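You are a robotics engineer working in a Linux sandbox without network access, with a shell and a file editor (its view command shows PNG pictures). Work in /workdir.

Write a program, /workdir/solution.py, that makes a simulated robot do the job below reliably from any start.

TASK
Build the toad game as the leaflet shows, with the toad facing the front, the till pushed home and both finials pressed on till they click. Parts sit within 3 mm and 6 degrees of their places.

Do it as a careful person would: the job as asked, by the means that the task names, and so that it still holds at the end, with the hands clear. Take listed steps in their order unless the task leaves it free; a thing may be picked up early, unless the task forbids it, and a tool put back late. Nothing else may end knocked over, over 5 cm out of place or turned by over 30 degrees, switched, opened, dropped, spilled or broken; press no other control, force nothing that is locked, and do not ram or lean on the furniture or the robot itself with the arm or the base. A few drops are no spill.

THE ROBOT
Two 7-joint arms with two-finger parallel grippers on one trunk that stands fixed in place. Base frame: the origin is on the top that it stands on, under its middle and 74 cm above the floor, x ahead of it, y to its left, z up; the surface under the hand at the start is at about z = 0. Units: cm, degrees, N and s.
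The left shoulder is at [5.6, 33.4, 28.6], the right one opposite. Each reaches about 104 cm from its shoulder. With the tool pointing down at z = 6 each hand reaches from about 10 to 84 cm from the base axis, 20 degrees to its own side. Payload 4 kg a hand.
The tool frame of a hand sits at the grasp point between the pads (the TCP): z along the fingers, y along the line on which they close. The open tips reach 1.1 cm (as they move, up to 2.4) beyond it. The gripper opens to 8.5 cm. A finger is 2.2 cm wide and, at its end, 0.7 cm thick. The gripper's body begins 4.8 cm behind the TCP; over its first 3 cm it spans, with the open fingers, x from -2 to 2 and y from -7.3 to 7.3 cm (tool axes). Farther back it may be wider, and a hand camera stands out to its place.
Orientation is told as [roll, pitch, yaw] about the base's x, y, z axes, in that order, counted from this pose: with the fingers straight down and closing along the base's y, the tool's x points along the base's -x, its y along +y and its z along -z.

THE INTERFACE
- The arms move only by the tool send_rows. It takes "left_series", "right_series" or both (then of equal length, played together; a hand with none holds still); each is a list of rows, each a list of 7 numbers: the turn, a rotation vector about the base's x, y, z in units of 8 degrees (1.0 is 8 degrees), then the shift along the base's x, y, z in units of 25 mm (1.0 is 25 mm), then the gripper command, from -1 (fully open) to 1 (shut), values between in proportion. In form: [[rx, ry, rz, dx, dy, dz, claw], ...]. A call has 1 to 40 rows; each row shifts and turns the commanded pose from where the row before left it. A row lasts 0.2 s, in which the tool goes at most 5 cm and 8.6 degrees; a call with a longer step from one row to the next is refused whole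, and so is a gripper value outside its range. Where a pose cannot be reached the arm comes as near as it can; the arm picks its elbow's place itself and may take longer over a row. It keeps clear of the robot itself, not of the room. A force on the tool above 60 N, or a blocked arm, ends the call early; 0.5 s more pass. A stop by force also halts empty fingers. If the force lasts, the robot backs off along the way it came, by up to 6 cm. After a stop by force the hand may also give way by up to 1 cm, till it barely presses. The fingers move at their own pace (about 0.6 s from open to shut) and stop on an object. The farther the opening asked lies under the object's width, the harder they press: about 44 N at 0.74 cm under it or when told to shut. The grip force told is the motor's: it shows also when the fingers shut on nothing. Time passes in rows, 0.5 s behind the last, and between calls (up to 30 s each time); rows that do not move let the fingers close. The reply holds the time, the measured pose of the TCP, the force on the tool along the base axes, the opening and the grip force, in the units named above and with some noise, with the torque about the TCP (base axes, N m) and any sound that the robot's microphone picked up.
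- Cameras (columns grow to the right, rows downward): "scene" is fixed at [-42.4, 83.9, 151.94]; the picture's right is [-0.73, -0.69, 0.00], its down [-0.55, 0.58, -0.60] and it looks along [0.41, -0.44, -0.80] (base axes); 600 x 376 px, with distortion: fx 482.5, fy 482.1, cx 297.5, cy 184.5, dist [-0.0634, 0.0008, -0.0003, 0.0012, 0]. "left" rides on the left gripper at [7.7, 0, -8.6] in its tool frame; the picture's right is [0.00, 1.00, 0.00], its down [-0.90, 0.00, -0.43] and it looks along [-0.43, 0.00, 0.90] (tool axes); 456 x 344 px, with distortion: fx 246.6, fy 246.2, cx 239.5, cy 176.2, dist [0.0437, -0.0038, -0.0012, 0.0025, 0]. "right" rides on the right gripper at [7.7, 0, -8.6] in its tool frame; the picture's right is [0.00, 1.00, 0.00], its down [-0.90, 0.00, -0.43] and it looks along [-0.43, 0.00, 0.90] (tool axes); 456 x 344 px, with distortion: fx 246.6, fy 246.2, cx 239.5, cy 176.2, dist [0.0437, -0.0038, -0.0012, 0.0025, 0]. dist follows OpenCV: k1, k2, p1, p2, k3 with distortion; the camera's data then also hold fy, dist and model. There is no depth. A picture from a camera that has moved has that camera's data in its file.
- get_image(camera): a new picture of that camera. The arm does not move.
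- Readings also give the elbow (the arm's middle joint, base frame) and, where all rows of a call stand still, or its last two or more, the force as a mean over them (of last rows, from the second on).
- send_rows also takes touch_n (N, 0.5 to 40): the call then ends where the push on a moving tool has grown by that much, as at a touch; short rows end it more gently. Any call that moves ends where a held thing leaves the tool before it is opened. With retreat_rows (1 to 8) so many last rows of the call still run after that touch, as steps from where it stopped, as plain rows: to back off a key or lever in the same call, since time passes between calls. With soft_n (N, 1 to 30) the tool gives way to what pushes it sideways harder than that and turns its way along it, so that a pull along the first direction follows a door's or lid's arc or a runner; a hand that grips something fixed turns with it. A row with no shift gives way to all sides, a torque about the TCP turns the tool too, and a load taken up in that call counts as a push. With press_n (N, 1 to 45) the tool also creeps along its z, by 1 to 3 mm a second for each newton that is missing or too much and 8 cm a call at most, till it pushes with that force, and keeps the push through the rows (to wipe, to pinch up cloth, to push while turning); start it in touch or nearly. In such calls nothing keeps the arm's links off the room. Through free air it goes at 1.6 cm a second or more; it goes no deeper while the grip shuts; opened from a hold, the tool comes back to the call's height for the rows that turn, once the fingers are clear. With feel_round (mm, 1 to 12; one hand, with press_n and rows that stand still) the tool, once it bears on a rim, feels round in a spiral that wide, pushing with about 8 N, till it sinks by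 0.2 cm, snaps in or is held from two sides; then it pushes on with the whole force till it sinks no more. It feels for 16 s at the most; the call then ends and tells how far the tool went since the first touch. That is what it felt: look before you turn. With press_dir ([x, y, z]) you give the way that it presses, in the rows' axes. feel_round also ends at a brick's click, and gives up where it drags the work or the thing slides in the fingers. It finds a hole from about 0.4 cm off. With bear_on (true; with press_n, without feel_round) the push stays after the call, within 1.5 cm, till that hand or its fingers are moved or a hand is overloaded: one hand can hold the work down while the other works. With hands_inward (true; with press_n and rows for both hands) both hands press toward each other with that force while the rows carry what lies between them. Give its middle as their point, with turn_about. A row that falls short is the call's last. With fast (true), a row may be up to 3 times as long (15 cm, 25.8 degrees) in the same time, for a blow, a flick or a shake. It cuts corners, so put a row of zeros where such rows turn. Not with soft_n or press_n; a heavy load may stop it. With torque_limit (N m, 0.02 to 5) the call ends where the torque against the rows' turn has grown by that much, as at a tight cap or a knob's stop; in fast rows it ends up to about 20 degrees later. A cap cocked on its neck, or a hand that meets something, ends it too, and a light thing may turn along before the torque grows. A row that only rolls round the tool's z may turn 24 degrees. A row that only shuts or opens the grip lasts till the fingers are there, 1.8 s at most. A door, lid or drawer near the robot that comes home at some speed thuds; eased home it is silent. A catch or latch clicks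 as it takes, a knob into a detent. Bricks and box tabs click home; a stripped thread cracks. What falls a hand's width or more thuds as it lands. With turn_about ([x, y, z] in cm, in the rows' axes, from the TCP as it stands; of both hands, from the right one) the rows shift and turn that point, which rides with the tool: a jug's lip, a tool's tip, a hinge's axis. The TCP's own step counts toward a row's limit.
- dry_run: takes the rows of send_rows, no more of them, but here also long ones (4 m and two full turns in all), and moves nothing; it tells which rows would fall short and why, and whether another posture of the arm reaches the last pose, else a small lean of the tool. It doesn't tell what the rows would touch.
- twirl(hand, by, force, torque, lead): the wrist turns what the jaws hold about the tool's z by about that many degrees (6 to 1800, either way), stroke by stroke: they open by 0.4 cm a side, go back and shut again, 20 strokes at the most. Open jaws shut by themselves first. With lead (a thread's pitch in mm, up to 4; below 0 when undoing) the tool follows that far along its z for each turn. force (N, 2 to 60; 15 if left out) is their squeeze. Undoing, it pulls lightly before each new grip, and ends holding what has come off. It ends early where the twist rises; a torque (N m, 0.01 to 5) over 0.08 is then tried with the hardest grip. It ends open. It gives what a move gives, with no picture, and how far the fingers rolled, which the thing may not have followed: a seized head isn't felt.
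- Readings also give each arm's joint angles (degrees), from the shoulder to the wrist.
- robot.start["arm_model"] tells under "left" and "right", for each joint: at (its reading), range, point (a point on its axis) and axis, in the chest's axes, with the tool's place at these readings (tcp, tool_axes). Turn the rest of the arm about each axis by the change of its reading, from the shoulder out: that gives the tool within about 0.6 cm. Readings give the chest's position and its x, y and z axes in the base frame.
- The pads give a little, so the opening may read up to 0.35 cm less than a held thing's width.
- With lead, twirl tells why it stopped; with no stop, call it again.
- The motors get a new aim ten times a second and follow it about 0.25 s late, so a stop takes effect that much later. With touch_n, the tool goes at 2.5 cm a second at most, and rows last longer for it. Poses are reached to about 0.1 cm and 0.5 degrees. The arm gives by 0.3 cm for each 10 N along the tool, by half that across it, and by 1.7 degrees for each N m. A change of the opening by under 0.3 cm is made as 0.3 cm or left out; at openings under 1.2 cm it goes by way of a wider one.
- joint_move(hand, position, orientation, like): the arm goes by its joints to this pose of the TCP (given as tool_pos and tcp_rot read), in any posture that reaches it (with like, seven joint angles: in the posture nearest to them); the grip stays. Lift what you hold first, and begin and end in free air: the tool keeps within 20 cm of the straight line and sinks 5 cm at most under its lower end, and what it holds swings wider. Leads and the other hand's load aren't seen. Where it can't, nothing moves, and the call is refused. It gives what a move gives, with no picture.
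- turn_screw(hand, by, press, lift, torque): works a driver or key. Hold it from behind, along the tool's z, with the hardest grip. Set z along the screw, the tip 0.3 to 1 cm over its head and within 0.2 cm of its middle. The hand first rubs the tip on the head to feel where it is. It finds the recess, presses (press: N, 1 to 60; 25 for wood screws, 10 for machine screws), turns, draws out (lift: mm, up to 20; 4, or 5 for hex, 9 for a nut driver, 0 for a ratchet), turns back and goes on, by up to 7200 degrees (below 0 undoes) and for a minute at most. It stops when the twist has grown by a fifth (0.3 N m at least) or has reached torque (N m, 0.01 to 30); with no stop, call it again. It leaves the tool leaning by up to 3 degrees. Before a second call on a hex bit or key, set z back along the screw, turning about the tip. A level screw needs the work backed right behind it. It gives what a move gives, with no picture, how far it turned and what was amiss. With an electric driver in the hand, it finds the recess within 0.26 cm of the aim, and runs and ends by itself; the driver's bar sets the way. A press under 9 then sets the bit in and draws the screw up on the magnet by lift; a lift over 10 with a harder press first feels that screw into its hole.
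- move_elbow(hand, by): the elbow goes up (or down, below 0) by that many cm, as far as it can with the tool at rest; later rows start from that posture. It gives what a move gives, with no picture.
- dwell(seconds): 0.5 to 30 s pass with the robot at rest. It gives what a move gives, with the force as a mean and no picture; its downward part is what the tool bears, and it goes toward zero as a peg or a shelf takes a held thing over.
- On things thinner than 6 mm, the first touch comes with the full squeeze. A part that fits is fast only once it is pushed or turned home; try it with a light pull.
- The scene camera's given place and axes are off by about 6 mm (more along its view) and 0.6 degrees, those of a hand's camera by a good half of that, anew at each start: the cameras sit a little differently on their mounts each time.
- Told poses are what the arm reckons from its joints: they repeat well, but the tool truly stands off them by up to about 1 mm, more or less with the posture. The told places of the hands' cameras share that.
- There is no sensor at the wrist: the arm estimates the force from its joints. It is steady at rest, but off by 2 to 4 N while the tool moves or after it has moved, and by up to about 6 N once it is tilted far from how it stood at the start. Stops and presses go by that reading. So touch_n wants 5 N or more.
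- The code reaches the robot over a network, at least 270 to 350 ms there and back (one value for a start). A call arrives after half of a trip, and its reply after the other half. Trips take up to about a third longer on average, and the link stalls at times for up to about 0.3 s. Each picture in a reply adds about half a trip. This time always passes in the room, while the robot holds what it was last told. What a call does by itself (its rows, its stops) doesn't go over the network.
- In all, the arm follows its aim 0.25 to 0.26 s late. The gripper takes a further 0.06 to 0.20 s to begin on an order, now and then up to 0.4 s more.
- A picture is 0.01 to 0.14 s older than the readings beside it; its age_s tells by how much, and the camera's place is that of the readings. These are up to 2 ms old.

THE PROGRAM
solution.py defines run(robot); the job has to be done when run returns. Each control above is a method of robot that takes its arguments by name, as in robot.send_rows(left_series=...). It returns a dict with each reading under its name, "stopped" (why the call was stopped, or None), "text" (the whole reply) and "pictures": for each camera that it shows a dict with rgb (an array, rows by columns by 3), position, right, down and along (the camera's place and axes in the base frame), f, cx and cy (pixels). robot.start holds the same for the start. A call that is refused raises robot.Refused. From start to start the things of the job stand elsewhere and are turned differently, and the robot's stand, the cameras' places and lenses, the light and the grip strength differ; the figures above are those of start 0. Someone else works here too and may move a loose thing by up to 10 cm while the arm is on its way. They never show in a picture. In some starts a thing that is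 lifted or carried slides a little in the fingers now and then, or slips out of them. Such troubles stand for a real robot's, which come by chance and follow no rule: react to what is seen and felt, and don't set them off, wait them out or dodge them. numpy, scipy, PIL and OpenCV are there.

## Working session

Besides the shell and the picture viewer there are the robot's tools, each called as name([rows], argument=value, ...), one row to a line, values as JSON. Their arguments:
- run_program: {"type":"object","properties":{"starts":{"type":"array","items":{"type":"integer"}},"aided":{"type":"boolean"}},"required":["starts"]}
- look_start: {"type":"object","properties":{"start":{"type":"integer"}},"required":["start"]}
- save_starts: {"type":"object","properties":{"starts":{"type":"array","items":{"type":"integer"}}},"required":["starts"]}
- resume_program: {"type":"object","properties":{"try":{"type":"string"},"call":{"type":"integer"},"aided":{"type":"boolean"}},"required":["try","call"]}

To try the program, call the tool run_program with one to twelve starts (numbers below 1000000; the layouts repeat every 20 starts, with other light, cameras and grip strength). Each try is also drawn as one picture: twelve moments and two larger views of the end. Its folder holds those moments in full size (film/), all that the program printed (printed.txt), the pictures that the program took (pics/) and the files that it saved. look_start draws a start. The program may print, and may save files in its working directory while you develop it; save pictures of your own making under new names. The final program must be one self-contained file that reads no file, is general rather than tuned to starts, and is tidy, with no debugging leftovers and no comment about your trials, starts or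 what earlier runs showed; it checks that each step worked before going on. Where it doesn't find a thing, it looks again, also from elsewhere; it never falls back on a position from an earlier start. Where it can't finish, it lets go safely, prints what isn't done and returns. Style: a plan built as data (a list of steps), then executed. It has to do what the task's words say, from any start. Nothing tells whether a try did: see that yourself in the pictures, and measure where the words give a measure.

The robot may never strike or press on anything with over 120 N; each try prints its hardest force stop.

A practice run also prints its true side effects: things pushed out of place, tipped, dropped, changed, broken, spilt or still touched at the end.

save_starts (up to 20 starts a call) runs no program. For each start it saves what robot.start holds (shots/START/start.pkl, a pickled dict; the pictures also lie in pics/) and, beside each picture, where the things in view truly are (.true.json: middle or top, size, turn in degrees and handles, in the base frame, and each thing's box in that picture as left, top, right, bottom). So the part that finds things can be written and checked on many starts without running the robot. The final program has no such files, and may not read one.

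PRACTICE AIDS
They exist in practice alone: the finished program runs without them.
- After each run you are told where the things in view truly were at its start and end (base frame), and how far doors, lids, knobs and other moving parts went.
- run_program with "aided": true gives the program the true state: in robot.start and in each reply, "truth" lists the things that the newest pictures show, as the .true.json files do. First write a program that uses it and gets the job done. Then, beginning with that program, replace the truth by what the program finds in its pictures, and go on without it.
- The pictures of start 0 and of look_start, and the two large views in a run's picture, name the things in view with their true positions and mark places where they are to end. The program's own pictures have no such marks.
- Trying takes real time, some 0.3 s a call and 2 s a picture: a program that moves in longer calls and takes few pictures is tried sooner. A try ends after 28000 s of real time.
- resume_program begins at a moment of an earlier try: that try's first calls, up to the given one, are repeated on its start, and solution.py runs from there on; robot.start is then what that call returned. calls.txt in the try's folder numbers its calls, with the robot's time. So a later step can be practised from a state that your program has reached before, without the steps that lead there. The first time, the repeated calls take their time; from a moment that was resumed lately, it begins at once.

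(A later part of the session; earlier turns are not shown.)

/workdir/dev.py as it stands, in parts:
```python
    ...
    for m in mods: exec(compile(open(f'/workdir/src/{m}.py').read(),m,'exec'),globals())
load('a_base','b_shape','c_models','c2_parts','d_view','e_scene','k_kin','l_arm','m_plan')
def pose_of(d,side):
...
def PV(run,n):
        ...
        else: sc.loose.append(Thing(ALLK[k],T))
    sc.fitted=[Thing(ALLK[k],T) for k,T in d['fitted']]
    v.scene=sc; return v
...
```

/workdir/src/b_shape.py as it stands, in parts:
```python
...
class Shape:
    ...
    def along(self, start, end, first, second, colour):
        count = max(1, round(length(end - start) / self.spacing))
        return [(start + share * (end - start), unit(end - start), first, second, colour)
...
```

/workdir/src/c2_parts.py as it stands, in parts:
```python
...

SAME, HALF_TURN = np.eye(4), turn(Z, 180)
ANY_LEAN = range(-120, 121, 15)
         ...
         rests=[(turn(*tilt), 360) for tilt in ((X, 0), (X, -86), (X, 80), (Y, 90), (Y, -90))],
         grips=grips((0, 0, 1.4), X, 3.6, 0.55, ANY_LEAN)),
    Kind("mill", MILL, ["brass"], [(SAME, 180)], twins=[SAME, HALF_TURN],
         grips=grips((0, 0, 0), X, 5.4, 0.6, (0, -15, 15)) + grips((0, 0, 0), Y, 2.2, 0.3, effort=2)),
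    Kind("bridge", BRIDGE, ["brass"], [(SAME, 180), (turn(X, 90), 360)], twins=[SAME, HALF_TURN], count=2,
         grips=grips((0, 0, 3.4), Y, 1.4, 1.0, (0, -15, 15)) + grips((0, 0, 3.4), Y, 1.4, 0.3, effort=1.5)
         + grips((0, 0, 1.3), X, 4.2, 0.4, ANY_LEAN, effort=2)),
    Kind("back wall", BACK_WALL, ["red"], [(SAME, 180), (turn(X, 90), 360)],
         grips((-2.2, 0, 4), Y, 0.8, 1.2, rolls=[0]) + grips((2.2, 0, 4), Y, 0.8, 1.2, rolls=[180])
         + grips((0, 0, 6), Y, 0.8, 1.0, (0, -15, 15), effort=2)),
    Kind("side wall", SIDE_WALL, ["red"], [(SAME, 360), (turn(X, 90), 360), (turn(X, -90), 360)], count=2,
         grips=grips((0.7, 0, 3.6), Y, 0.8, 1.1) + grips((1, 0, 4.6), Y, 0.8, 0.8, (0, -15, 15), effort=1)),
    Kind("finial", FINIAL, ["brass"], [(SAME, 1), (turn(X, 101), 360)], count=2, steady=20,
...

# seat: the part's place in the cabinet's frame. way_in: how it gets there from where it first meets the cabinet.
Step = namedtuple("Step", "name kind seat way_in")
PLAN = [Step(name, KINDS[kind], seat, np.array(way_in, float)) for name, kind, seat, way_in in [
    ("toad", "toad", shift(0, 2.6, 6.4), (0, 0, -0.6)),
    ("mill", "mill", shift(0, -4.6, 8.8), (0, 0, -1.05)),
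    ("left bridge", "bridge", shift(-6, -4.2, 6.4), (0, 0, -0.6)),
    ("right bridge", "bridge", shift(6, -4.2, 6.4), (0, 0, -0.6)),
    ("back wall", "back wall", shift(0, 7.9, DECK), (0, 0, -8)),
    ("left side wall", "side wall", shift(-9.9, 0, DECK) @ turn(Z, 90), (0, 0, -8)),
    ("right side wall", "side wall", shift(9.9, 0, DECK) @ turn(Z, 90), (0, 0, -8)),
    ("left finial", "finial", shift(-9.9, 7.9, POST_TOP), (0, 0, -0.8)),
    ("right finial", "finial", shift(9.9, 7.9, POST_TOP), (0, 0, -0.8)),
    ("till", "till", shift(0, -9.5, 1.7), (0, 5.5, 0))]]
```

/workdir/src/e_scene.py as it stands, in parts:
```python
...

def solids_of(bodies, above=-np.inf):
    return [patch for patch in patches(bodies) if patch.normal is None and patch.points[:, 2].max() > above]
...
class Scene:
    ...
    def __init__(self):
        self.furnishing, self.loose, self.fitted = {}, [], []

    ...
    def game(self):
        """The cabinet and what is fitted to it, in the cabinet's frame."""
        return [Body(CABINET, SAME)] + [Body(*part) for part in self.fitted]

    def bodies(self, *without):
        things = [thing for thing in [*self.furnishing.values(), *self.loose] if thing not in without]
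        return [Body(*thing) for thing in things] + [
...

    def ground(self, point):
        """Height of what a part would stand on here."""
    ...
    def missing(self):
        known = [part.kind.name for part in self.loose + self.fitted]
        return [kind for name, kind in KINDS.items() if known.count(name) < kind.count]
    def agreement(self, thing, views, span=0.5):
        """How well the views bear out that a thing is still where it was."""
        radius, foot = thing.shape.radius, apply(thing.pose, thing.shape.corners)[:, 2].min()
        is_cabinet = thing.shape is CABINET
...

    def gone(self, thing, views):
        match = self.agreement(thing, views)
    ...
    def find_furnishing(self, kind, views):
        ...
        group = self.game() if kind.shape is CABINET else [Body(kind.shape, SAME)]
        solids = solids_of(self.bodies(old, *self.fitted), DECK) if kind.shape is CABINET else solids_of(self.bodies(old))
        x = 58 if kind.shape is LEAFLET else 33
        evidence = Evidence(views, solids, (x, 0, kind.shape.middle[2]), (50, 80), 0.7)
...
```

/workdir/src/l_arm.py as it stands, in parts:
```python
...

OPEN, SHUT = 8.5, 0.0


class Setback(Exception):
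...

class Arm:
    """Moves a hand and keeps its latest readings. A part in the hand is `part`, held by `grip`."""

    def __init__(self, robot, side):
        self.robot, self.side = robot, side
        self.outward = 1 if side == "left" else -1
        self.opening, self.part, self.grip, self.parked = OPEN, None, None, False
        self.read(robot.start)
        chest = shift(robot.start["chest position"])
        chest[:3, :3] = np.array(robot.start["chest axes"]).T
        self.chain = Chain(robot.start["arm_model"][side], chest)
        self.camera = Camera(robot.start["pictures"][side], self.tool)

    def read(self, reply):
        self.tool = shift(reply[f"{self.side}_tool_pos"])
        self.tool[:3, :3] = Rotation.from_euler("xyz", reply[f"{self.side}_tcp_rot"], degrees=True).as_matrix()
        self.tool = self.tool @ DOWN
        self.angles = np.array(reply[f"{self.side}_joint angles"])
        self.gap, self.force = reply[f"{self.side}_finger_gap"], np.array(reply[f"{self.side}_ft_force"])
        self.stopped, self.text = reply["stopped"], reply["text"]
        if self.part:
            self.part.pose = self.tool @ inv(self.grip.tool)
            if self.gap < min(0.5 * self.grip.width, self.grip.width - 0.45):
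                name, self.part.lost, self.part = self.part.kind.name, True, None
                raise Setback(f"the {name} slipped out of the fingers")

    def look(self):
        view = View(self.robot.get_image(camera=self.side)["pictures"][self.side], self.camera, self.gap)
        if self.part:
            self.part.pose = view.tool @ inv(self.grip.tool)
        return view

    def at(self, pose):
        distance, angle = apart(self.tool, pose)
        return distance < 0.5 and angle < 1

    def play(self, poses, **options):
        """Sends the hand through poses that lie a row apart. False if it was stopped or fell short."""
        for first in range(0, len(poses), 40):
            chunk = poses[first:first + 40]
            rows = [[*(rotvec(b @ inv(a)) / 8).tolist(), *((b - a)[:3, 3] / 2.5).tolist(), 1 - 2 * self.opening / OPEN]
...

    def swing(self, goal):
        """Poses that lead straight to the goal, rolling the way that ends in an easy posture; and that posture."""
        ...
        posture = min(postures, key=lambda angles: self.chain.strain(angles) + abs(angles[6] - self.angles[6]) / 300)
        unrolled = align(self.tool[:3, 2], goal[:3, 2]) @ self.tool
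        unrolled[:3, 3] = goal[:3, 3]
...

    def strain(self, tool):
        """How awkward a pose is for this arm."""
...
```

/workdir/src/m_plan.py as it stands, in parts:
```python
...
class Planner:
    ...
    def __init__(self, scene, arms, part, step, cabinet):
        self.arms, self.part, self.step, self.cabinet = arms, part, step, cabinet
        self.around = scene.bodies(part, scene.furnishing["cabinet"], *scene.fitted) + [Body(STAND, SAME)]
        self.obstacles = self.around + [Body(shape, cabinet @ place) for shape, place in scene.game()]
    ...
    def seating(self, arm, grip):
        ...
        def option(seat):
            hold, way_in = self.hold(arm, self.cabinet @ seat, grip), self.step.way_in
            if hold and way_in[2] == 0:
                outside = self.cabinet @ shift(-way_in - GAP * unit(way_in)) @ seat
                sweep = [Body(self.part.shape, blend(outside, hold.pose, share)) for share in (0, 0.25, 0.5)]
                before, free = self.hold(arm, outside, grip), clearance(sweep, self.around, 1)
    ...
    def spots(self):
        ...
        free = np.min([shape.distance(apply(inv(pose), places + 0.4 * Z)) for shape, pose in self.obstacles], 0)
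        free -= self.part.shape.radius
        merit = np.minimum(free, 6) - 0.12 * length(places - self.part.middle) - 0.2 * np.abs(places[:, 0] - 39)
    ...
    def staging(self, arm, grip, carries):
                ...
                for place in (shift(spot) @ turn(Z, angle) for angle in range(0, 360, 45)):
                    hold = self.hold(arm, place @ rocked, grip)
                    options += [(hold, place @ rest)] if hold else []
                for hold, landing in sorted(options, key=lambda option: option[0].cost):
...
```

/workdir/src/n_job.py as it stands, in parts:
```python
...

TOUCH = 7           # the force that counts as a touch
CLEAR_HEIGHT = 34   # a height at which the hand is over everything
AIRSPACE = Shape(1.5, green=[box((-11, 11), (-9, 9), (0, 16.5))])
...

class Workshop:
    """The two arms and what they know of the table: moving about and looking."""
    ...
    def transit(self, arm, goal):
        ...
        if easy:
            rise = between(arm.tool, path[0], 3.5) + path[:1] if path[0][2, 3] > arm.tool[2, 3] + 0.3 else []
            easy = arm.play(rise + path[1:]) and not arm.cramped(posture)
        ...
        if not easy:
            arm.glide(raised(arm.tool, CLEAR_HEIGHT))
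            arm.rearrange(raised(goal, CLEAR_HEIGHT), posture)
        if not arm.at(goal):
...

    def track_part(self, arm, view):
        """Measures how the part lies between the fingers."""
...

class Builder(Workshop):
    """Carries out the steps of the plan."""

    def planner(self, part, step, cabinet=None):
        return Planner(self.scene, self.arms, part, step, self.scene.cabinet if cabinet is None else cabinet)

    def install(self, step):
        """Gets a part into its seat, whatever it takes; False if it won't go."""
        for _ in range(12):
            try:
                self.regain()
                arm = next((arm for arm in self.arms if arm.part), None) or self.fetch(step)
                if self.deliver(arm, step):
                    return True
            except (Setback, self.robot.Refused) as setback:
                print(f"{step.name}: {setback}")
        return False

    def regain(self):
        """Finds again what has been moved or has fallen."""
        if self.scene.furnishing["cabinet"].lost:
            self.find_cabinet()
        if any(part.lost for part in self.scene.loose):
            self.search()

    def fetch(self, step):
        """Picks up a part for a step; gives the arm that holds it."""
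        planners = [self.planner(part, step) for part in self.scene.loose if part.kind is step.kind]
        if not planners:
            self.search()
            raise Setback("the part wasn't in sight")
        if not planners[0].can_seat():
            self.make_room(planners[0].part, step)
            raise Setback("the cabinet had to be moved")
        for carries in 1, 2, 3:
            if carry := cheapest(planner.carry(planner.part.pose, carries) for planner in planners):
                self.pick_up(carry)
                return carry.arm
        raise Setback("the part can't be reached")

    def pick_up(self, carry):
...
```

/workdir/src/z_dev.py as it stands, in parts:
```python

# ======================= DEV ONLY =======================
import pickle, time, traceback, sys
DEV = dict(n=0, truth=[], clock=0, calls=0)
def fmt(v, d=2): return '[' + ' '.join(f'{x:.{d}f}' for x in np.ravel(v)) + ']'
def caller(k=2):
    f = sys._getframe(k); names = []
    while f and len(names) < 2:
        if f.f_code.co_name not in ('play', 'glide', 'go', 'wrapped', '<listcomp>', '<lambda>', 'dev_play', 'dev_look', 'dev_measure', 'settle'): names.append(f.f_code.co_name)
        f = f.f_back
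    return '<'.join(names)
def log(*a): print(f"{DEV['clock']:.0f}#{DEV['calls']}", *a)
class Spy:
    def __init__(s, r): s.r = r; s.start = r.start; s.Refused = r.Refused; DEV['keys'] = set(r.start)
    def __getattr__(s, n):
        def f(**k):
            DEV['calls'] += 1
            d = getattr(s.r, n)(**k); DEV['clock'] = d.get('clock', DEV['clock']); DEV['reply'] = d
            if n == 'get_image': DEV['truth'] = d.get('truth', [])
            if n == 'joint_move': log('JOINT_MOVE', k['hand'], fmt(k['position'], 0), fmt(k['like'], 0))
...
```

View /workdir/tmp/a.png

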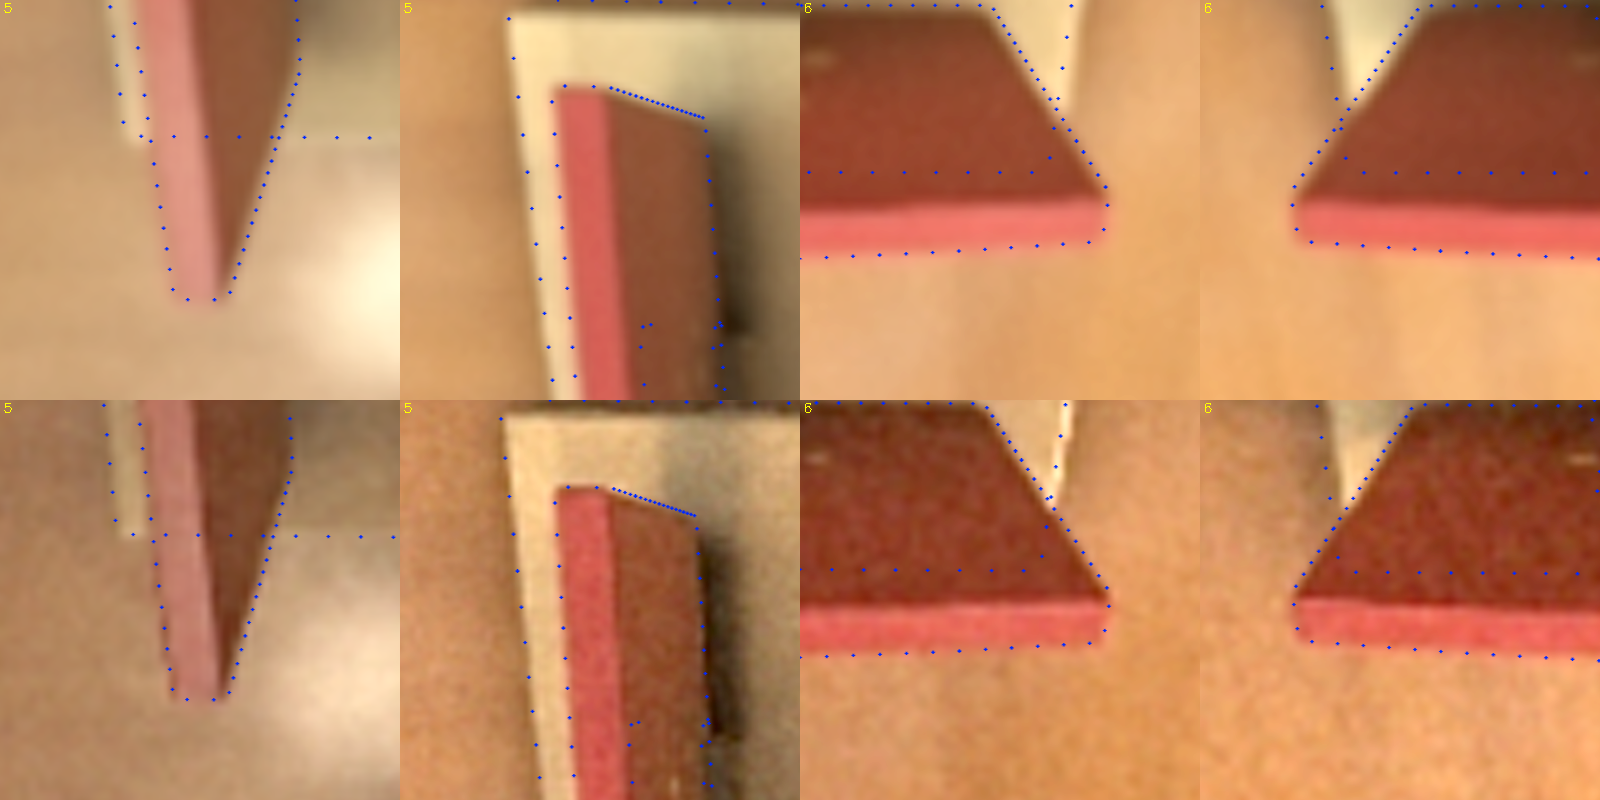

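View /workdir/tmp/b.png

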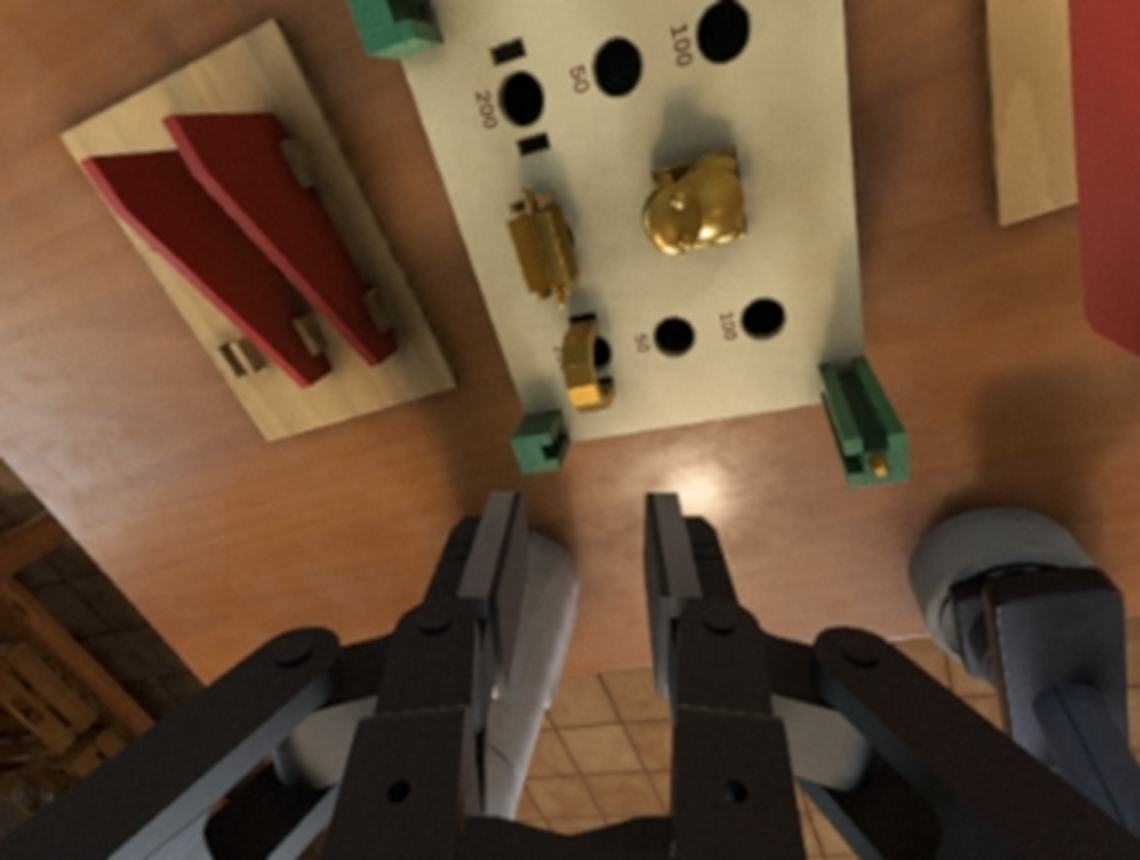

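```bash
cd /workdir && python - <<'EOF'
def edit(p,*pairs):
    s=open(p).read()
    for a,b in pairs:
        if isinstance(a,tuple):
            i=s.index(a[0]); j=s.index(a[1],i) if a[1] else len(s); s=s[:i]+b+s[j:]
        else:
            assert s.count(a)==1,(p,a,s.count(a)); s=s.replace(a,b)
    open(p,'w').write(s)
import inspect
open('ed.py','w').write('''def edit(p,*pairs):
    p='/workdir/src/'+p+'.py'; s=open(p).read()
    for a,b in pairs:
        if isinstance(a,tuple):
            i=s.index(a[0]); j=s.index(a[1],i) if a[1] else len(s); s=s[:i]+b+s[j:]
        else:
            assert s.count(a)==1,(p,a,s.count(a)); s=s.replace(a,b)
    open(p,'w').write(s)
''')
from ed import edit
edit('b_shape',('count = max(1, round(length(end - start) / self.spacing))','count = max(1, round(length(end - start) / self.spacing), min(4, round(length(end - start) / 0.2)))'))
edit('c2_parts',
 ('grips=grips((0, 0, 1.4), X, 3.6, 0.55, ANY_LEAN)','grips=grips((0, 0, 1.4), X, 3.6, 0.62, ANY_LEAN)'),
 ('grips((0, 0, 0), X, 5.4, 0.6, (0, -15, 15))','grips((0, 0, 0), X, 5.4, 0.85) + grips((0, 0, 0), X, 5.4, 0.6, (0, -15, 15), effort=0.5)\n        '),
 ('grips((0, 0, 3.4), Y, 1.4, 1.0, (0, -15, 15))','grips((0, 0, 3.4), Y, 1.4, 1.2, (0, -15, 15))'),
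 ('grips((-2.2, 0, 4), Y, 0.8, 1.2, rolls=[0]) + grips((2.2, 0, 4), Y, 0.8, 1.2, rolls=[180])\n         + grips((0, 0, 6), Y, 0.8, 1.0, (0, -15, 15), effort=2)),',
  'wall_grips(-3.8, 4) + wall_grips(3.8, 4)),'),
 ('grips=grips((0.7, 0, 3.6), Y, 0.8, 1.1) + grips((1, 0, 4.6), Y, 0.8, 0.8, (0, -15, 15), effort=1)),',
  'grips=wall_grips(1.8, 3.6) + wall_grips(-1.6, 3.3, effort=1)),'),
 ('SAME, HALF_TURN = np.eye(4)','''def wall_grips(x, z, effort=0.0):
    """Grips so far off a wall's middle that the hand's camera sees the nearer end down to its foot."""
    roll = [180 if x > 0 else 0]
    return (grips((x, 0, z), Y, 0.8, 1.2, rolls=roll, effort=effort)
            + grips((x, 0, z + 1), Y, 0.8, 0.8, (-12, 12), roll, effort + 2))


SAME, HALF_TURN = np.eye(4)'''),
 (('# seat: the part',None),'''# seat:   the part's place in the cabinet's frame
# gates:  how far short of the seat it enters a socket, a groove or an opening
# beside: a shift that sets it on the rim instead, to feel how deep it lies in the fingers
Step = namedtuple("Step", "name kind seat action gates beside", defaults=[None])
PLAN = [
    Step("toad", KINDS["toad"], shift(0, 2.6, 6.4), "set in", [0.6], (0.35, 0.35, 0)),
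    Step("mill", KINDS["mill"], shift(0, -4.6, 8.8), "set in", [1.03], (0, 0.55, 0)),
    Step("left bridge", KINDS["bridge"], shift(-6, -4.2, 6.4), "set in", [0.6], (0, 0.45, 0)),
    Step("right bridge", KINDS["bridge"], shift(6, -4.2, 6.4), "set in", [0.6], (0, 0.45, 0)),
    Step("back wall", KINDS["back wall"], shift(0, 7.9, DECK), "slide down", [8]),
    Step("left side wall", KINDS["side wall"], shift(-9.9, 0, DECK) @ turn(Z, 90), "slide down", [8, 3]),
    Step("right side wall", KINDS["side wall"], shift(9.9, 0, DECK) @ turn(Z, 90), "slide down", [8, 3]),
    Step("left finial", KINDS["finial"], shift(-9.9, 7.9, POST_TOP), "press on", [0.8], (0, 0.6, 0)),
    Step("right finial", KINDS["finial"], shift(9.9, 7.9, POST_TOP), "press on", [0.8], (0, 0.6, 0)),
    Step("till", KINDS["till"], shift(0, -9.5, 1.7), "push home", [5.5])]
'''))
edit('m_plan',
 ('''            hold, way_in = self.hold(arm, self.cabinet @ seat, grip), self.step.way_in
            if hold and way_in[2] == 0:
                outside = self.cabinet @ shift(-way_in - GAP * unit(way_in)) @ seat
''','''            hold = self.hold(arm, self.cabinet @ seat, grip)
            if hold and self.part.shape is TILL:
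                outside = self.cabinet @ shift(0, -self.step.gates[0] - GAP, 0) @ seat
'''),
 ('*scene.fitted)','*scene.fitted.values())'),
 ('free -= self.part.shape.radius','free -= min(self.part.shape.radius, 6)'),
 ('''                    hold = self.hold(arm, place @ rocked, grip)
''','''                    fits = clearance([Body(kind.shape, place @ rest)], self.obstacles, 1.1) > 1
                    hold = fits and self.hold(arm, place @ rocked, grip)
'''))
edit('e_scene',
 ('def solids_of(','''class Fitted(Thing):
    """A part in its seat: it goes where the cabinet goes."""

    def __init__(self, kind, seat, cabinet):
        self.kind, self.shape, self.seat, self.cabinet = kind, kind.shape, seat, cabinet

    @property
    def pose(self):
        return self.cabinet.pose @ self.seat


def solids_of('''),
 ('self.furnishing, self.loose, self.fitted = {}, [], []','self.furnishing, self.loose, self.fitted = {}, [], {}'),
 ('[Body(*part) for part in self.fitted]','[Body(part.shape, part.seat) for part in self.fitted.values()]'),
 (('        things = [thing for thing in [*self.furnishing','    def ground'),'''        things = [*self.furnishing.values(), *self.loose, *self.fitted.values()]
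        return [Body(*thing) for thing in things if thing not in without]

'''),
 ('for part in self.loose + self.fitted]','for part in [*self.loose, *self.fitted.values()]]'),
 (('        radius, foot = thing.shape.radius','    def gone'),'''        radius = thing.shape.radius
        others = solids_of(self.bodies(thing), lowest(*thing) + 1)
        evidence = Evidence(views, others, thing.middle, 2 * radius, min(0.25, radius / 22))
        return evidence.match([Body(thing.shape, SAME)], thing.pose, thing.kind.colours, span)

'''),
 ('''        solids = solids_of(self.bodies(old, *self.fitted), DECK) if kind.shape is CABINET else solids_of(self.bodies(old))
''','''        solids = solids_of(self.loose, DECK) if kind.shape is CABINET else solids_of(self.bodies(old))
'''))
edit('l_arm',
 (('class Arm:','    def swing'),'''class Arm:
    """Moves a hand and keeps its latest readings.

    `tool` is the measured pose and `sent` the pose that the arm has been told to hold.
    A part in the hand is `part`, held by `grip`.
    """

    def __init__(self, robot, side):
        self.robot, self.side = robot, side
        self.outward = 1 if side == "left" else -1
        self.opening, self.part, self.grip, self.parked = OPEN, None, None, False
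        self.read(robot.start)
        chest = shift(robot.start["chest position"])
        chest[:3, :3] = np.array(robot.start["chest axes"]).T
        self.chain = Chain(robot.start["arm_model"][side], chest)
        self.camera = Camera(robot.start["pictures"][side], self.tool)

    def read(self, reply, sent=None):
        self.tool = shift(reply[f"{self.side}_tool_pos"])
        self.tool[:3, :3] = Rotation.from_euler("xyz", reply[f"{self.side}_tcp_rot"], degrees=True).as_matrix()
        self.sent = self.tool = self.tool @ DOWN
        self.angles = np.array(reply[f"{self.side}_joint angles"])
        self.gap, self.force = reply[f"{self.side}_finger_gap"], np.array(reply[f"{self.side}_ft_force"])
        self.stopped = reply["stopped"]
        self.heard = " ".join(line for line in reply["text"].splitlines() if line.startswith("heard"))
        if sent is not None and not self.stopped and self.at(sent, 0.25, 0.7):
            self.sent = shift((self.tool - sent)[:3, 3] / 2) @ sent
        if self.part:
            self.part.pose = self.tool @ inv(self.grip.tool)
            if self.gap < 0.25:
                name, self.part.lost, self.part = self.part.kind.name, True, None
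                raise Setback(f"the {name} slipped out of the fingers")

    def look(self):
        return View(self.robot.get_image(camera=self.side)["pictures"][self.side], self.camera, self.gap)

    def at(self, pose, distance=0.5, angle=1.0):
        return np.all(np.less(apart(self.tool, pose), (distance, angle)))

    def fits(self, grip):
        """Whether the fingers stand as they do on a part that is so gripped."""
        return abs(self.gap - grip.width + 0.05) < 0.22

    def play(self, poses, **options):
        """Sends the hand through poses that lie a row apart. False if it was stopped or fell short."""
        for first in range(0, len(poses), 40):
            chunk = poses[first:first + 40]
            rows = [[*(rotvec(b @ inv(a)) / 8).tolist(), *((b - a)[:3, 3] / 2.5).tolist(), 1 - 2 * self.opening / OPEN]
                    for a, b in zip([self.sent] + chunk, chunk)]
            self.read(self.robot.send_rows(**{f"{self.side}_series": rows}, **options), chunk[-1])
            if self.stopped or not self.at(chunk[-1], 2, 3):
                return False
        return True

    def glide(self, goal, pace=3.5, **options):
        return self.play(between(self.sent, goal, pace), **options)

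    def go(self, goal, pace=3.5, **options):
        """Goes straight to a pose in free air."""
        if self.glide(goal, pace, **options) and not self.at(goal, 0.25) and length(self.force) < TOUCH + 2:
            self.glide(goal, pace, **options)
        if self.stopped or not self.at(goal):
            raise Setback(f"the {self.side} hand didn't get where it was sent")

    def move(self, offset, pace=3.5):
        self.go(shift(offset) @ self.sent, pace)

    def feel(self, goal, pace=0.4, touch=TOUCH):
        """Goes toward a pose till the hand meets something; a touch that gives way again doesn't count."""
        for _ in range(4):
            before = self.tool
            if self.glide(goal, pace, touch_n=touch) or self.at(before, 0.08):
                break

    def press(self, force, rows=3, **options):
        """Pushes along the tool, then lets the push off."""
        self.play([self.sent] * rows, press_n=force, **options)
        heard = self.heard
        self.glide(self.sent @ shift(0, 0, -0.03 * force - 0.3), 1)
        return heard

    def close_in(self, goal):
        """Goes to a pose nearby as exactly as the arm can. It skips very small steps, hence the detours."""
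        self.go(goal, 1.5)
        for _ in range(3):
            error = goal - self.tool
            if length(error[:2, 3]) > 0.06 or abs(error[2, 3]) > 0.1 or abs(rotvec(inv(goal) @ self.tool)[2]) > 0.15:
                self.play([shift(0, 0, 0.2) @ goal @ turn(Z, 0.7), goal])

    def set_fingers(self, opening):
        self.opening = min(opening, OPEN)
        self.play([self.sent])

'''),
 ('OPEN, SHUT = 8.5, 0.0\n','OPEN, SHUT = 8.5, 0.0\nTOUCH = 7       # the force that counts as a touch\n'),
 (('        unrolled = align(self.tool','    def strain'),'''        unrolled = align(self.sent[:3, 2], goal[:3, 2]) @ self.sent
        unrolled[:3, 3] = goal[:3, 3]
        wanted = posture[6] - self.chain.follow(unrolled, self.angles)[0][6]
        roll = rotvec(inv(unrolled) @ goal)[2]
        roll += 360 * np.round((wanted * self.chain.axes[6] @ self.chain.tool[:3, 2] - roll) / 360)
        distance, angle = apart(self.sent, unrolled)
        shares = np.linspace(0, 1, 2 + int(max(distance / (3.5 if self.part else 4.3), np.hypot(angle, roll) / 7.4)))
        return [blend(self.sent, unrolled, share) @ turn(Z, roll * share) for share in shares], posture

'''))
edit('n_job',
 ('TOUCH = 7           # the force that counts as a touch\n',''),
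 ('''            rise = between(arm.tool, path[0], 3.5) + path[:1] if path[0][2, 3] > arm.tool[2, 3] + 0.3 else []''',
  '''            rise = between(arm.sent, path[0], 3.5) + path[:1] if path[0][2, 3] > arm.sent[2, 3] + 0.3 else []'''),
 ('''            arm.glide(raised(arm.tool, CLEAR_HEIGHT))
''','''            if arm.tool[2, 3] < CLEAR_HEIGHT - 2:
                arm.glide(raised(arm.sent, CLEAR_HEIGHT))
'''),
 (('    def track_part',None),'''    def track_part(self, arm, view, depth_known=False):
        """Measures how the part lies between the fingers, in which it may have slid or pivoted."""
        part, held, down = arm.part, inv(arm.grip.tool), -view.tool[2, :3]
        pads = (0, 0, fingertip(arm.grip.width) - 0.8)
        long = part.shape.radius > 5
        spreads = (0.15, 0.1, 0.01 if depth_known else 0.15, 0.3, 1.5 if long else 0.3, 0.6)

        def fit(start, reaches):
            found = measure(part.shape, [view], lambda values, view: view.tool @ about(pads, small_motion(values)) @ start,
                            spreads, self.scene.bodies(part), reaches)
            return found.support, about(pads, small_motion(found.values)) @ start

        slides = [0] if depth_known else [0, 0.4, 0.8] + [1.4, 2, 2.7] * long
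        fits = [(fit(about(pads, shift(slide * down) @ turn(Y, pivot)) @ held, (5, 2.5)), 0.05 * slide + 0.005 * abs(pivot))
                for slide, pivot in itertools.product(slides, [0] + [-4, 4, -9, 9, -15, 15] * long)]
        (_, rough), _ = max(fits, key=lambda fit: fit[0][0] - fit[1])
        support, held = fit(rough, (2.5, 1.5))
        if support < 0.25 or not arm.fits(arm.grip):
            raise Askew(f"the {part.kind.name} has shifted in the fingers")
        arm.grip, part.pose = arm.grip._replace(tool=inv(held)), view.tool @ held
'''),
 ('class Workshop:','''class Askew(Setback):
    """A part lies so in the fingers that it has to be set down and taken anew."""


class Workshop:'''))
open('src/o_build.py','w').write('''class Builder(Workshop):
    """Carries out the steps of the plan."""

    def planner(self, part, step, cabinet=None):
        return Planner(self.scene, self.arms, part, step, self.scene.cabinet if cabinet is None else cabinet)

    @property
    def holder(self):
        return next((arm for arm in self.arms if arm.part), None)

    def install(self, step):
        """Gets a part into its seat, in spite of some setbacks; False if it won't go."""
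        for _ in range(8):
            try:
                self.regain()
                try:
                    if self.deliver(self.holder or self.fetch(step), step):
                        return True
                except Askew as setback:
                    print(f"{step.name}: {setback}")
                    self.set_aside(self.holder, step)
            except (Setback, self.robot.Refused) as setback:
                print(f"{step.name}: {setback}")
        return False

    def regain(self):
        """Finds again what has been moved or has fallen."""
        if self.scene.furnishing["cabinet"].lost:
            self.find_cabinet()
        if any(part.lost for part in self.scene.loose):
            self.search()

    # Taking and leaving parts

    def fetch(self, step):
        """Picks up a part for a step; gives the arm that holds it."""
        planners = [self.planner(part, step) for part in self.scene.loose if part.kind is step.kind]
        if not planners:
            self.search()
            raise Setback("the part wasn't in sight")
        if not planners[0].can_seat():
            self.make_room(planners[0].part, step)
            raise Setback("the cabinet had to be moved")
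        for carries in 1, 2, 3:
            if carry := cheapest(planner.carry(planner.part.pose, carries) for planner in planners):
                self.pick_up(carry)
                return carry.arm
        raise Setback("the part can't be reached")

    def pick_up(self, carry):
        arm, part, grip = carry.arm, carry.part, carry.grip
        part.pose = carry.source.pose
        self.give_turn(arm)
        arm.opening = OPEN
        self.transit(arm, shift(0, 0, 8) @ part.pose @ grip.tool)
        self.confirm(part, arm.look())
        tool = part.pose @ grip.tool
        tips = lowest(gripper_shapes(round(carry.source.opening, 1))[0], tool)
        above = min(apply(part.pose, part.shape.corners)[:, 2].max() - tips + 0.6, 8)
        arm.set_fingers(carry.source.opening)
        arm.close_in(shift(0, 0, above) @ tool)
        arm.feel(tool, 0.5, TOUCH + 1)
        if arm.at(tool, 0.25):
            arm.set_fingers(SHUT)
        closed = arm.tool
        if arm.fits(grip):
            arm.move(2.5 * Z, 0.7)
            if not arm.fits(grip):
                arm.feel(closed)
        if not arm.fits(grip):
            part.lost = True
            arm.set_fingers(carry.source.opening)
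            arm.move(8 * Z)
            raise Setback(f"the fingers didn't get hold of the {part.kind.name}")
        arm.part, arm.grip = part, grip._replace(tool=grip.tool @ shift(apply(inv(tool), closed[:3, 3]) * (1, 0, 1)))
        arm.move(5 * Z, 1.5)
        self.track_part(arm, arm.look())

    def confirm(self, part, view):
        """Measures a part from close by, and makes sure that it and its neighbours haven't been moved."""
        before = part.pose
        for other in self.scene.loose:
            other.lost = length(other.middle - part.middle) < 16 and self.scene.gone(other, [view])
        support = self.scene.refine(part, [view])
        part.lost |= support < 0.2 or apart(before, part.pose)[0] > 0.6
        if any(other.lost for other in self.scene.loose):
            raise Setback("a part has been moved")

    def deliver(self, arm, step):
        """Takes the part in a hand on toward its seat; True once it is in."""
        part, planner = arm.part, self.planner(arm.part, step)
        target = next(filter(None, (planner.onward(arm, arm.grip, carries) for carries in (1, 2, 3))), None)
        if not target:
            raise Askew(f"the {part.kind.name} can't be brought on as it is held")
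        if not target.seated:
            self.set_down(arm, target)
            return False
        insert, secure = {"set in": (self.set_in, None), "slide down": (self.slide_down, None),
                          "press on": (self.set_in, self.press_on), "push home": (self.slide_in, self.push_home)}[step.action]
        seat = inv(self.scene.cabinet) @ target.pose
        self.give_turn(arm)
        insert(arm, step, seat)
        self.release(arm, target.opening)
        self.scene.loose.remove(part)
        self.scene.fitted[step.name] = Fitted(part.kind, seat, self.scene.furnishing["cabinet"])
        if secure:
            secure(arm, self.scene.fitted[step.name])
        arm.move(3 * Z, 0.8)
        arm.go(raised(arm.sent, 24))
        arm.set_fingers(OPEN)
        self.inspect([arm.look()])
        return step.name in self.scene.fitted

    def inspect(self, views):
        """Strikes from the fitted parts those that the views don't show in their seats."""
        for view in views:
            self.track_cabinet(view)
        for name, part in list(self.scene.fitted.items()):
            if self.scene.gone(part, views):
                del self.scene.fitted[name]
                self.scene.loose.append(Thing(part.kind, part.pose))
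                self.scene.loose[-1].lost = True

    def release(self, arm, opening):
        arm.part = None
        arm.set_fingers(opening)

    def set_aside(self, arm, step):
        target = self.planner(arm.part, step).staging(arm, arm.grip, 0)
        if not target:
            raise Setback("there is no place to set the part down")
        self.set_down(arm, target)

    def set_down(self, arm, target):
        part, tool = arm.part, target.pose @ arm.grip.tool
        self.give_turn(arm)
        self.transit(arm, shift(0, 0, 4) @ tool)
        arm.feel(shift(0, 0, -0.8) @ tool)
        self.release(arm, target.opening)
        part.lost = True
        arm.move(7 * Z, 1.5)

    # Bringing parts into their seats

    def aim(self, arm, seat, offset):
        """The tool's pose that puts the part in its seat, but for an offset in the cabinet's frame."""
        return self.scene.cabinet @ shift(offset) @ seat @ arm.grip.tool

    def sight(self, arm, depth_known=False):
        view = arm.look()
        self.track_cabinet(view)
        self.track_part(arm, view, depth_known)

    def short_by(self, arm, seat, back=Z):
        """How far each corner of the part in the hand still is from its seat, along a direction of the cabinet."""
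        part = inv(self.scene.cabinet) @ arm.tool @ inv(arm.grip.tool)
        return (apply(part, arm.part.shape.corners) - apply(seat, arm.part.shape.corners)) @ back

    def set_in(self, arm, step, seat):
        """Lowers a small part into its socket or onto its pin."""
        gate = step.gates[0]
        self.transit(arm, self.aim(arm, seat, max(gate + 2, 18.5 - seat[2, 3]) * Z))
        self.sight(arm)
        for _ in range(3):
            arm.go(self.aim(arm, seat, (gate + 1.2) * Z + step.beside))
            arm.feel(self.aim(arm, seat, -0.3 * Z + step.beside))
            slid = self.short_by(arm, seat).mean() - gate
            if -0.4 < slid < 1:
                arm.grip = arm.grip._replace(tool=arm.grip.tool @ shift(slid * arm.tool[2, :3]))
            arm.move(GAP * Z)
            self.sight(arm, depth_known=-0.4 < slid < 1)
            arm.close_in(self.aim(arm, seat, (gate + GAP) * Z))
            arm.feel(self.aim(arm, seat, -0.4 * Z))
            if self.short_by(arm, seat).mean() > gate - 0.18:
                arm.press(10, feel_round=2)
                arm.feel(shift(0, 0, -gate - 1) @ arm.sent)
            if self.short_by(arm, seat).mean() < gate - 0.18:
                return
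            arm.move(1.2 * Z, 1)
            self.sight(arm)
        raise Askew(f"the {step.name} won't go in")

    def slide_down(self, arm, step, seat):
        """Threads a wall's ends into their grooves and slides it down to the deck."""
        self.transit(arm, self.aim(arm, seat, (step.gates[0] + 3.5) * Z))
        self.sight(arm)
        for gate in step.gates:
            for dither in DITHERS:
                arm.feel(self.aim(arm, seat, (gate + 1) * Z), 0.5)
                self.sight(arm)
                arm.close_in(self.aim(arm, seat @ dither, (gate + GAP) * Z))
                arm.feel(self.aim(arm, seat @ dither, (gate - 0.8) * Z))
                self.sight(arm)
                if self.short_by(arm, seat).max() < gate - 0.3:
                    break
                arm.move((gate + 1 - self.short_by(arm, seat).min()) * Z, 0.7)
            else:
                raise Askew(f"the {step.name} won't enter its grooves")
        for _ in range(4):
            arm.feel(self.aim(arm, seat, -0.5 * Z), 0.5, TOUCH + 2)
            self.sight(arm)
            left = self.short_by(arm, seat).mean()
            if left < 0.4:
                return
            arm.glide(self.aim(arm, seat, (left + 0.5) * Z), 0.4, touch_n=2 * TOUCH)
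        raise Askew(f"the {step.name} sticks in its grooves")

    def slide_in(self, arm, step, seat):
        """Lines the till up before its opening and slides it in."""
        outside = -(step.gates[0] + GAP) * Y
        self.transit(arm, self.aim(arm, seat, outside + 14 * Z))
        self.sight(arm)
        arm.go(self.aim(arm, seat, outside + 2 * Z))
        arm.feel(self.aim(arm, seat, outside))
        for _ in range(3):
            self.sight(arm)
            arm.close_in(self.aim(arm, seat, outside))
            arm.glide(self.aim(arm, seat, outside + 1.3 * Y), 0.2, touch_n=5)
            self.sight(arm)
            if self.short_by(arm, seat, -Y).mean() < step.gates[0] - 0.4:
                arm.feel(self.aim(arm, seat, 0 * Y))
                self.sight(arm)
                if self.short_by(arm, seat, -Y).mean() < 1.5:
                    return
            arm.go(self.aim(arm, seat, outside), 0.5)
        raise Askew("the till won't go in")

    def press_on(self, arm, finial):
        """Presses on a finial's ball with the shut fingers till it clicks."""
        top = apply(finial.pose, (0, 0, FINIAL.high[2])) + fingertip(SHUT) * Z
        pressing = shift(top - arm.sent[:3, 3]) @ arm.sent
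        arm.go(shift(0, 0, 1.3) @ pressing, 1)
        arm.set_fingers(SHUT)
        for force in 25, 45:
            arm.feel(shift(0, 0, -0.4) @ pressing)
            heard = arm.press(force, 6)
            arm.go(shift(0, 0, 1) @ pressing, 1)
            if "snap" in heard or "click" in heard:
                break
        arm.feel(shift(0, 0, -0.4) @ pressing)

    def push_home(self, arm, till):
        inward = self.scene.cabinet[:3, 1]
        arm.move(-2.2 * inward, 0.8)
        arm.set_fingers(SHUT)
        for _ in range(5):
            arm.glide(shift(0.45 * inward) @ arm.sent, 0.15, touch_n=12)
        arm.move(-inward, 0.8)

    def make_room(self, till, step):
        """Pushes the cabinet back a little, if something stands in the till's way."""
        scene = self.scene
        for distance in np.arange(1, 4.6, 0.5):
            planner = self.planner(till, step, scene.cabinet @ shift(0, distance, 0))
            if clearance([Body(CABINET, planner.cabinet)], planner.around, 1) > 0.3 and planner.can_seat():
                break
        else:
            raise Setback("there is no room at the seat")
        pushers = [(arm, scene.cabinet @ shift(0, -10.1, 4.7 + fingertip(OPEN)) @ turn(Z, yaw) @ DOWN)
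                   for arm in self.arms for yaw in (-90, 90)]
        arm, tool = min(pushers, key=lambda pusher: pusher[0].strain(pusher[1]) + pusher[0].parked
                        - 10 * room([shift(-0.8 * scene.cabinet[:3, 1]) @ pusher[1]], OPEN, planner.around))
        inward = scene.cabinet[:3, 1]
        self.give_turn(arm)
        arm.opening = OPEN
        self.transit(arm, shift(10 * Z - 0.8 * inward) @ tool)
        self.track_cabinet(arm.look())
        arm.go(shift(-0.8 * inward) @ tool, 0.5, touch_n=TOUCH + 3)
        arm.glide(shift((distance + 0.2) * inward) @ tool, 0.3, touch_n=25)
        arm.move(-0.8 * inward)
        arm.move(10 * Z)
        scene.furnishing["cabinet"].lost = True


DITHERS = [SAME, SAME, shift(0.07, 0, 0), shift(-0.07, 0, 0), turn(Z, 0.3), turn(Z, -0.3)]


def run(robot):
    builder = Builder(robot)
    builder.survey()
    for _ in range(len(PLAN) + 4):
        step = next((step for step in PLAN if step.name not in builder.scene.fitted), None)
        if not step or not builder.install(step):
            break
    print("Not done:", [step.name for step in PLAN if step.name not in builder.scene.fitted])
    for arm in builder.arms:
        builder.park(arm)
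''')
open('src/z_dev.py','w').write('''# ======================= DEV ONLY =======================
import pickle, time, traceback, sys
DEV = dict(n=0, truth=[], clock=0, calls=0, text='')
LOG = open('log.txt', 'w', buffering=1)
class Budget(BaseException): pass
def fmt(v, d=2): return '[' + ' '.join(f'{x:.{d}f}' for x in np.ravel(v)) + ']'
def caller(k=2):
    f = sys._getframe(k); names = []
    while f and len(names) < 2:
        if f.f_code.co_name not in ('play', 'glide', 'go', 'move', 'wrapped', '<listcomp>', '<lambda>', 'dev_play', 'dev_look', 'dev_measure', 'settle', 'fit'): names.append(f.f_code.co_name)
        f = f.f_back
    return '<'.join(names)
def log(*a): _print(f"{DEV['clock']:.0f}#{DEV['calls']}", *a, file=LOG)
_print = print
def print(*a): log('SAY', *a); _print(f"{DEV['clock']:.0f}", *a)
class Spy:
    def __init__(s, r): s.r = r; s.start = r.start; s.Refused = r.Refused; DEV['keys'] = set(r.start); DEV['t0'] = r.start['clock']
    def __getattr__(s, n):
        def f(**k):
            DEV['calls'] += 1
            if DEV['clock'] - DEV['t0'] > MAX_CLOCK or DEV['n'] > MAX_LOOKS: raise Budget()
            d = getattr(s.r, n)(**k); DEV['clock'] = d.get('clock', DEV['clock']); DEV['reply'] = d; DEV['text'] = d.get('text', '')
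            if n == 'get_image': DEV['truth'] = d.get('truth', [])
            if n == 'joint_move': log('JOINT_MOVE', k['hand'], fmt(k['position'], 0), fmt(k['like'], 0))
            return d
        return f
MAX_CLOCK, MAX_LOOKS = 1100, 130
_play, _look, _measure, _run = Arm.play, Arm.look, measure, run
def dev_play(s, poses, **o):
    try: ok = _play(s, poses, **o)
    finally:
        extra = [l[:160] for l in DEV['text'].split('\\n') if l.split(':')[0] not in DEV['keys'] and 'joints allow' not in l and 'mean force' not in l and 'changed by as much' not in l and l.strip()]
        log(s.side[0], caller(), len(poses), *[f'{k}={v}' for k, v in o.items() if k != 'touch_n'], fmt(s.tool[:3, 3]), 'e', fmt((poses[-1] - s.tool)[:3, 3]), f'{apart(s.tool, poses[-1])[1]:.1f}', 'F', fmt(s.force, 0), 'g', s.gap,
            *(['q', fmt(s.angles, 0)] if 'transit' in caller() else []), 'TOUCH' if s.stopped and 'changed by' in s.stopped else '', *extra)
    return ok
def truth_of(s):
    t = [t for t in DEV['truth'] if s.part and s.part.kind.name in t['name'].replace('toad game', '')]
    if not t: return ''
    t = min(t, key=lambda t: length(s.part.middle - t['centre']))
    return f"true-est {fmt(s.tool[:3, :3].T @ (t['centre'] - s.part.middle))} tilt {t['tilt']}/{slope(s.part.pose[:3, 2]):.1f} yaw {t['yaw']}/{heading(s.part.pose[:3, 0]):.1f}"
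def dev_look(s):
    v = _look(s); DEV['n'] += 1; v.number = DEV['n']; p = DEV['reply']['pictures'][s.side]; B = DEV['builder']
    pickle.dump(dict(picture=p, side=s.side, gap=s.gap, mount=s.camera.mount, error=s.camera.error, cream=s.camera.cream, truth=DEV['truth'], where=caller(), calls=DEV['calls'],
                     things=[(t.kind.name, t.pose) for t in [*B.scene.furnishing.values(), *B.scene.loose]], fitted=[(n, t.kind.name, t.seat) for n, t in B.scene.fitted.items()],
                     held=s.part and (s.part.kind.name, s.grip.tool, s.grip.width)), open(f"v{DEV['n']:03d}.pkl", 'wb'))
    log('LOOK', DEV['n'], s.side[0], caller(), truth_of(s))
    return v
def dev_measure(shape, views, *a, **k):
    f = _measure(shape, views, *a, **k); DEV['found'] = f
    name = [n for n, kind in {**FURNISHING, **KINDS}.items() if kind.shape is shape][0]
    if 'track_part' not in caller(): log('   measure', name, caller(), fmt(f.values[:12] if len(f.values) > 6 else f.values[f.doubts > 0]), f'sup {f.support:.2f}')
    return f
Arm.play, Arm.look, measure = dev_play, dev_look, dev_measure
def wrap(cls, name, say):
    old = getattr(cls, name)
    def wrapped(s, *a, **k):
        t = time.process_time(); r = old(s, *a, **k); m = say(s, a, r)
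        if m is not None: log('  ', name, m, f'({time.process_time() - t:.1f}s)' if time.process_time() - t > 1 else '')
        return r
    setattr(cls, name, wrapped)
_track = Workshop.track_part
def dev_track(s, arm, *a, **k):
    g = arm.grip.tool; t = time.process_time()
    try: _track(s, arm, *a, **k)
    finally:
        m = arm.part.shape.middle
        log('   held', arm.part.kind.name, 'moved', fmt(apply(inv(arm.grip.tool), m) - apply(inv(g), m)), fmt(rotvec(inv(arm.grip.tool) @ g), 1), f"sup {DEV['found'].support:.2f}", truth_of(arm), f'({time.process_time() - t:.1f}s)')
Workshop.track_part = dev_track
wrap(Builder, 'install', lambda s, a, r: f'======== {a[0].name} {r}')
wrap(Builder, 'short_by', lambda s, a, r: f'{r.mean():.2f} {r.min():.2f} {r.max():.2f}')
wrap(Scene, 'gone', lambda s, a, r: f'{a[0].kind.name} {r} {fmt(s.agreement(*a)[1:3])}' if r or s.agreement(*a).share < .4 and s.agreement(*a).seen > .5 else None)
wrap(Scene, 'find_parts', lambda s, a, r: ' '.join(f'{p.kind.name}{fmt(p.middle, 1)}/{slope(p.pose[:3, 2]):.0f}' for p in s.loose))
wrap(Scene, 'find_furnishing', lambda s, a, r: f'{a[0].name} {r and fmt(s.furnishing[a[0].name].middle, 1)}')
_init = Workshop.__init__
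def dev_init(s, robot): DEV['builder'] = s; _init(s, robot)
Workshop.__init__ = dev_init
def run(robot):
    try: _run(Spy(robot))
    except BaseException: print(traceback.format_exc()[-900:])
    log('END')
''')
s=open('dev.py').read()
s=s.replace("sc.fitted=[Thing(ALLK[k],T) for k,T in d['fitted']]","sc.fitted={(f[0] if len(f)>2 else i):Fitted(ALLK[f[-2]],f[-1],sc.furnishing['cabinet']) for i,f in enumerate(d['fitted'])}")
open('dev.py','w').write(s)
EOF
python build.py && cat t5.py
```

```text
1796 lines
from dev import *
for s in eval(sys.argv[1]):
    sc=true_scene(s); r=Fake(s); arms=[Arm(r,'left'),Arm(r,'right')]; arms[0].parked=True; out=[]; t0=time.time()
    for step in PLAN:
        for k in range(4):
            Ps=[Planner(sc,arms,p,step,sc.cabinet) for p in sc.loose if p.kind is step.kind]
            if not Ps[0].can_seat():
                for d in np.arange(1,4.6,.5):
                    P=Planner(sc,arms,Ps[0].part,step,sc.cabinet@shift(0,d,0))
                    if clearance([Body(CABINET,P.cabinet)],P.around,1)>.3 and P.can_seat(): break
                else: out.append('NOROOM'); break
                sc.furnishing['cabinet'].pose=P.cabinet; out.append(f'SHIFT {d}'); continue
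            for n in 1,2,3:
                if c:=cheapest(P.carry(P.part.pose,n) for P in Ps): break
            if not c: out.append(f'{step.name}:NONE'); break
            P=[P for P in Ps if P.part is c.part][0]
            h=P.onward(c.arm,c.grip,n); lean=lambda h:slope(-(h.pose@c.grip.tool)[:3,2])
            if c.cost>3.2 or not h.seated or step.name=='till': out.append(f"{step.name.split()[-1][:3]}:{c.arm.side[0]}{c.cost:.1f}"+(f'/{lean(c.source):.0f}>{lean(h):.0f}' if lean(c.source)+lean(h)>1 else '')+(f' o{c.source.opening-c.grip.width:.1f}' if c.source.opening-c.grip.width<1.5 else '')+(f' p{h.opening-c.grip.width:.1f}' if h.opening-c.grip.width<1.5 else '')+('' if h.seated else f' @{h.pose[:2,3].round()}'))
            for a in arms: a.parked=a is not c.arm
            if h.seated: sc.loose.remove(c.part); sc.fitted.append(Thing(step.kind,step.seat)); break
            up=slope(h.pose[:3,2])<30
            c.part.pose=shift(*h.pose[:2,3],0) if up and step.kind.name=='finial' else h.pose
    print(s,f'{time.time()-t0:.0f}s',' | '.join(out),flush=True)
```

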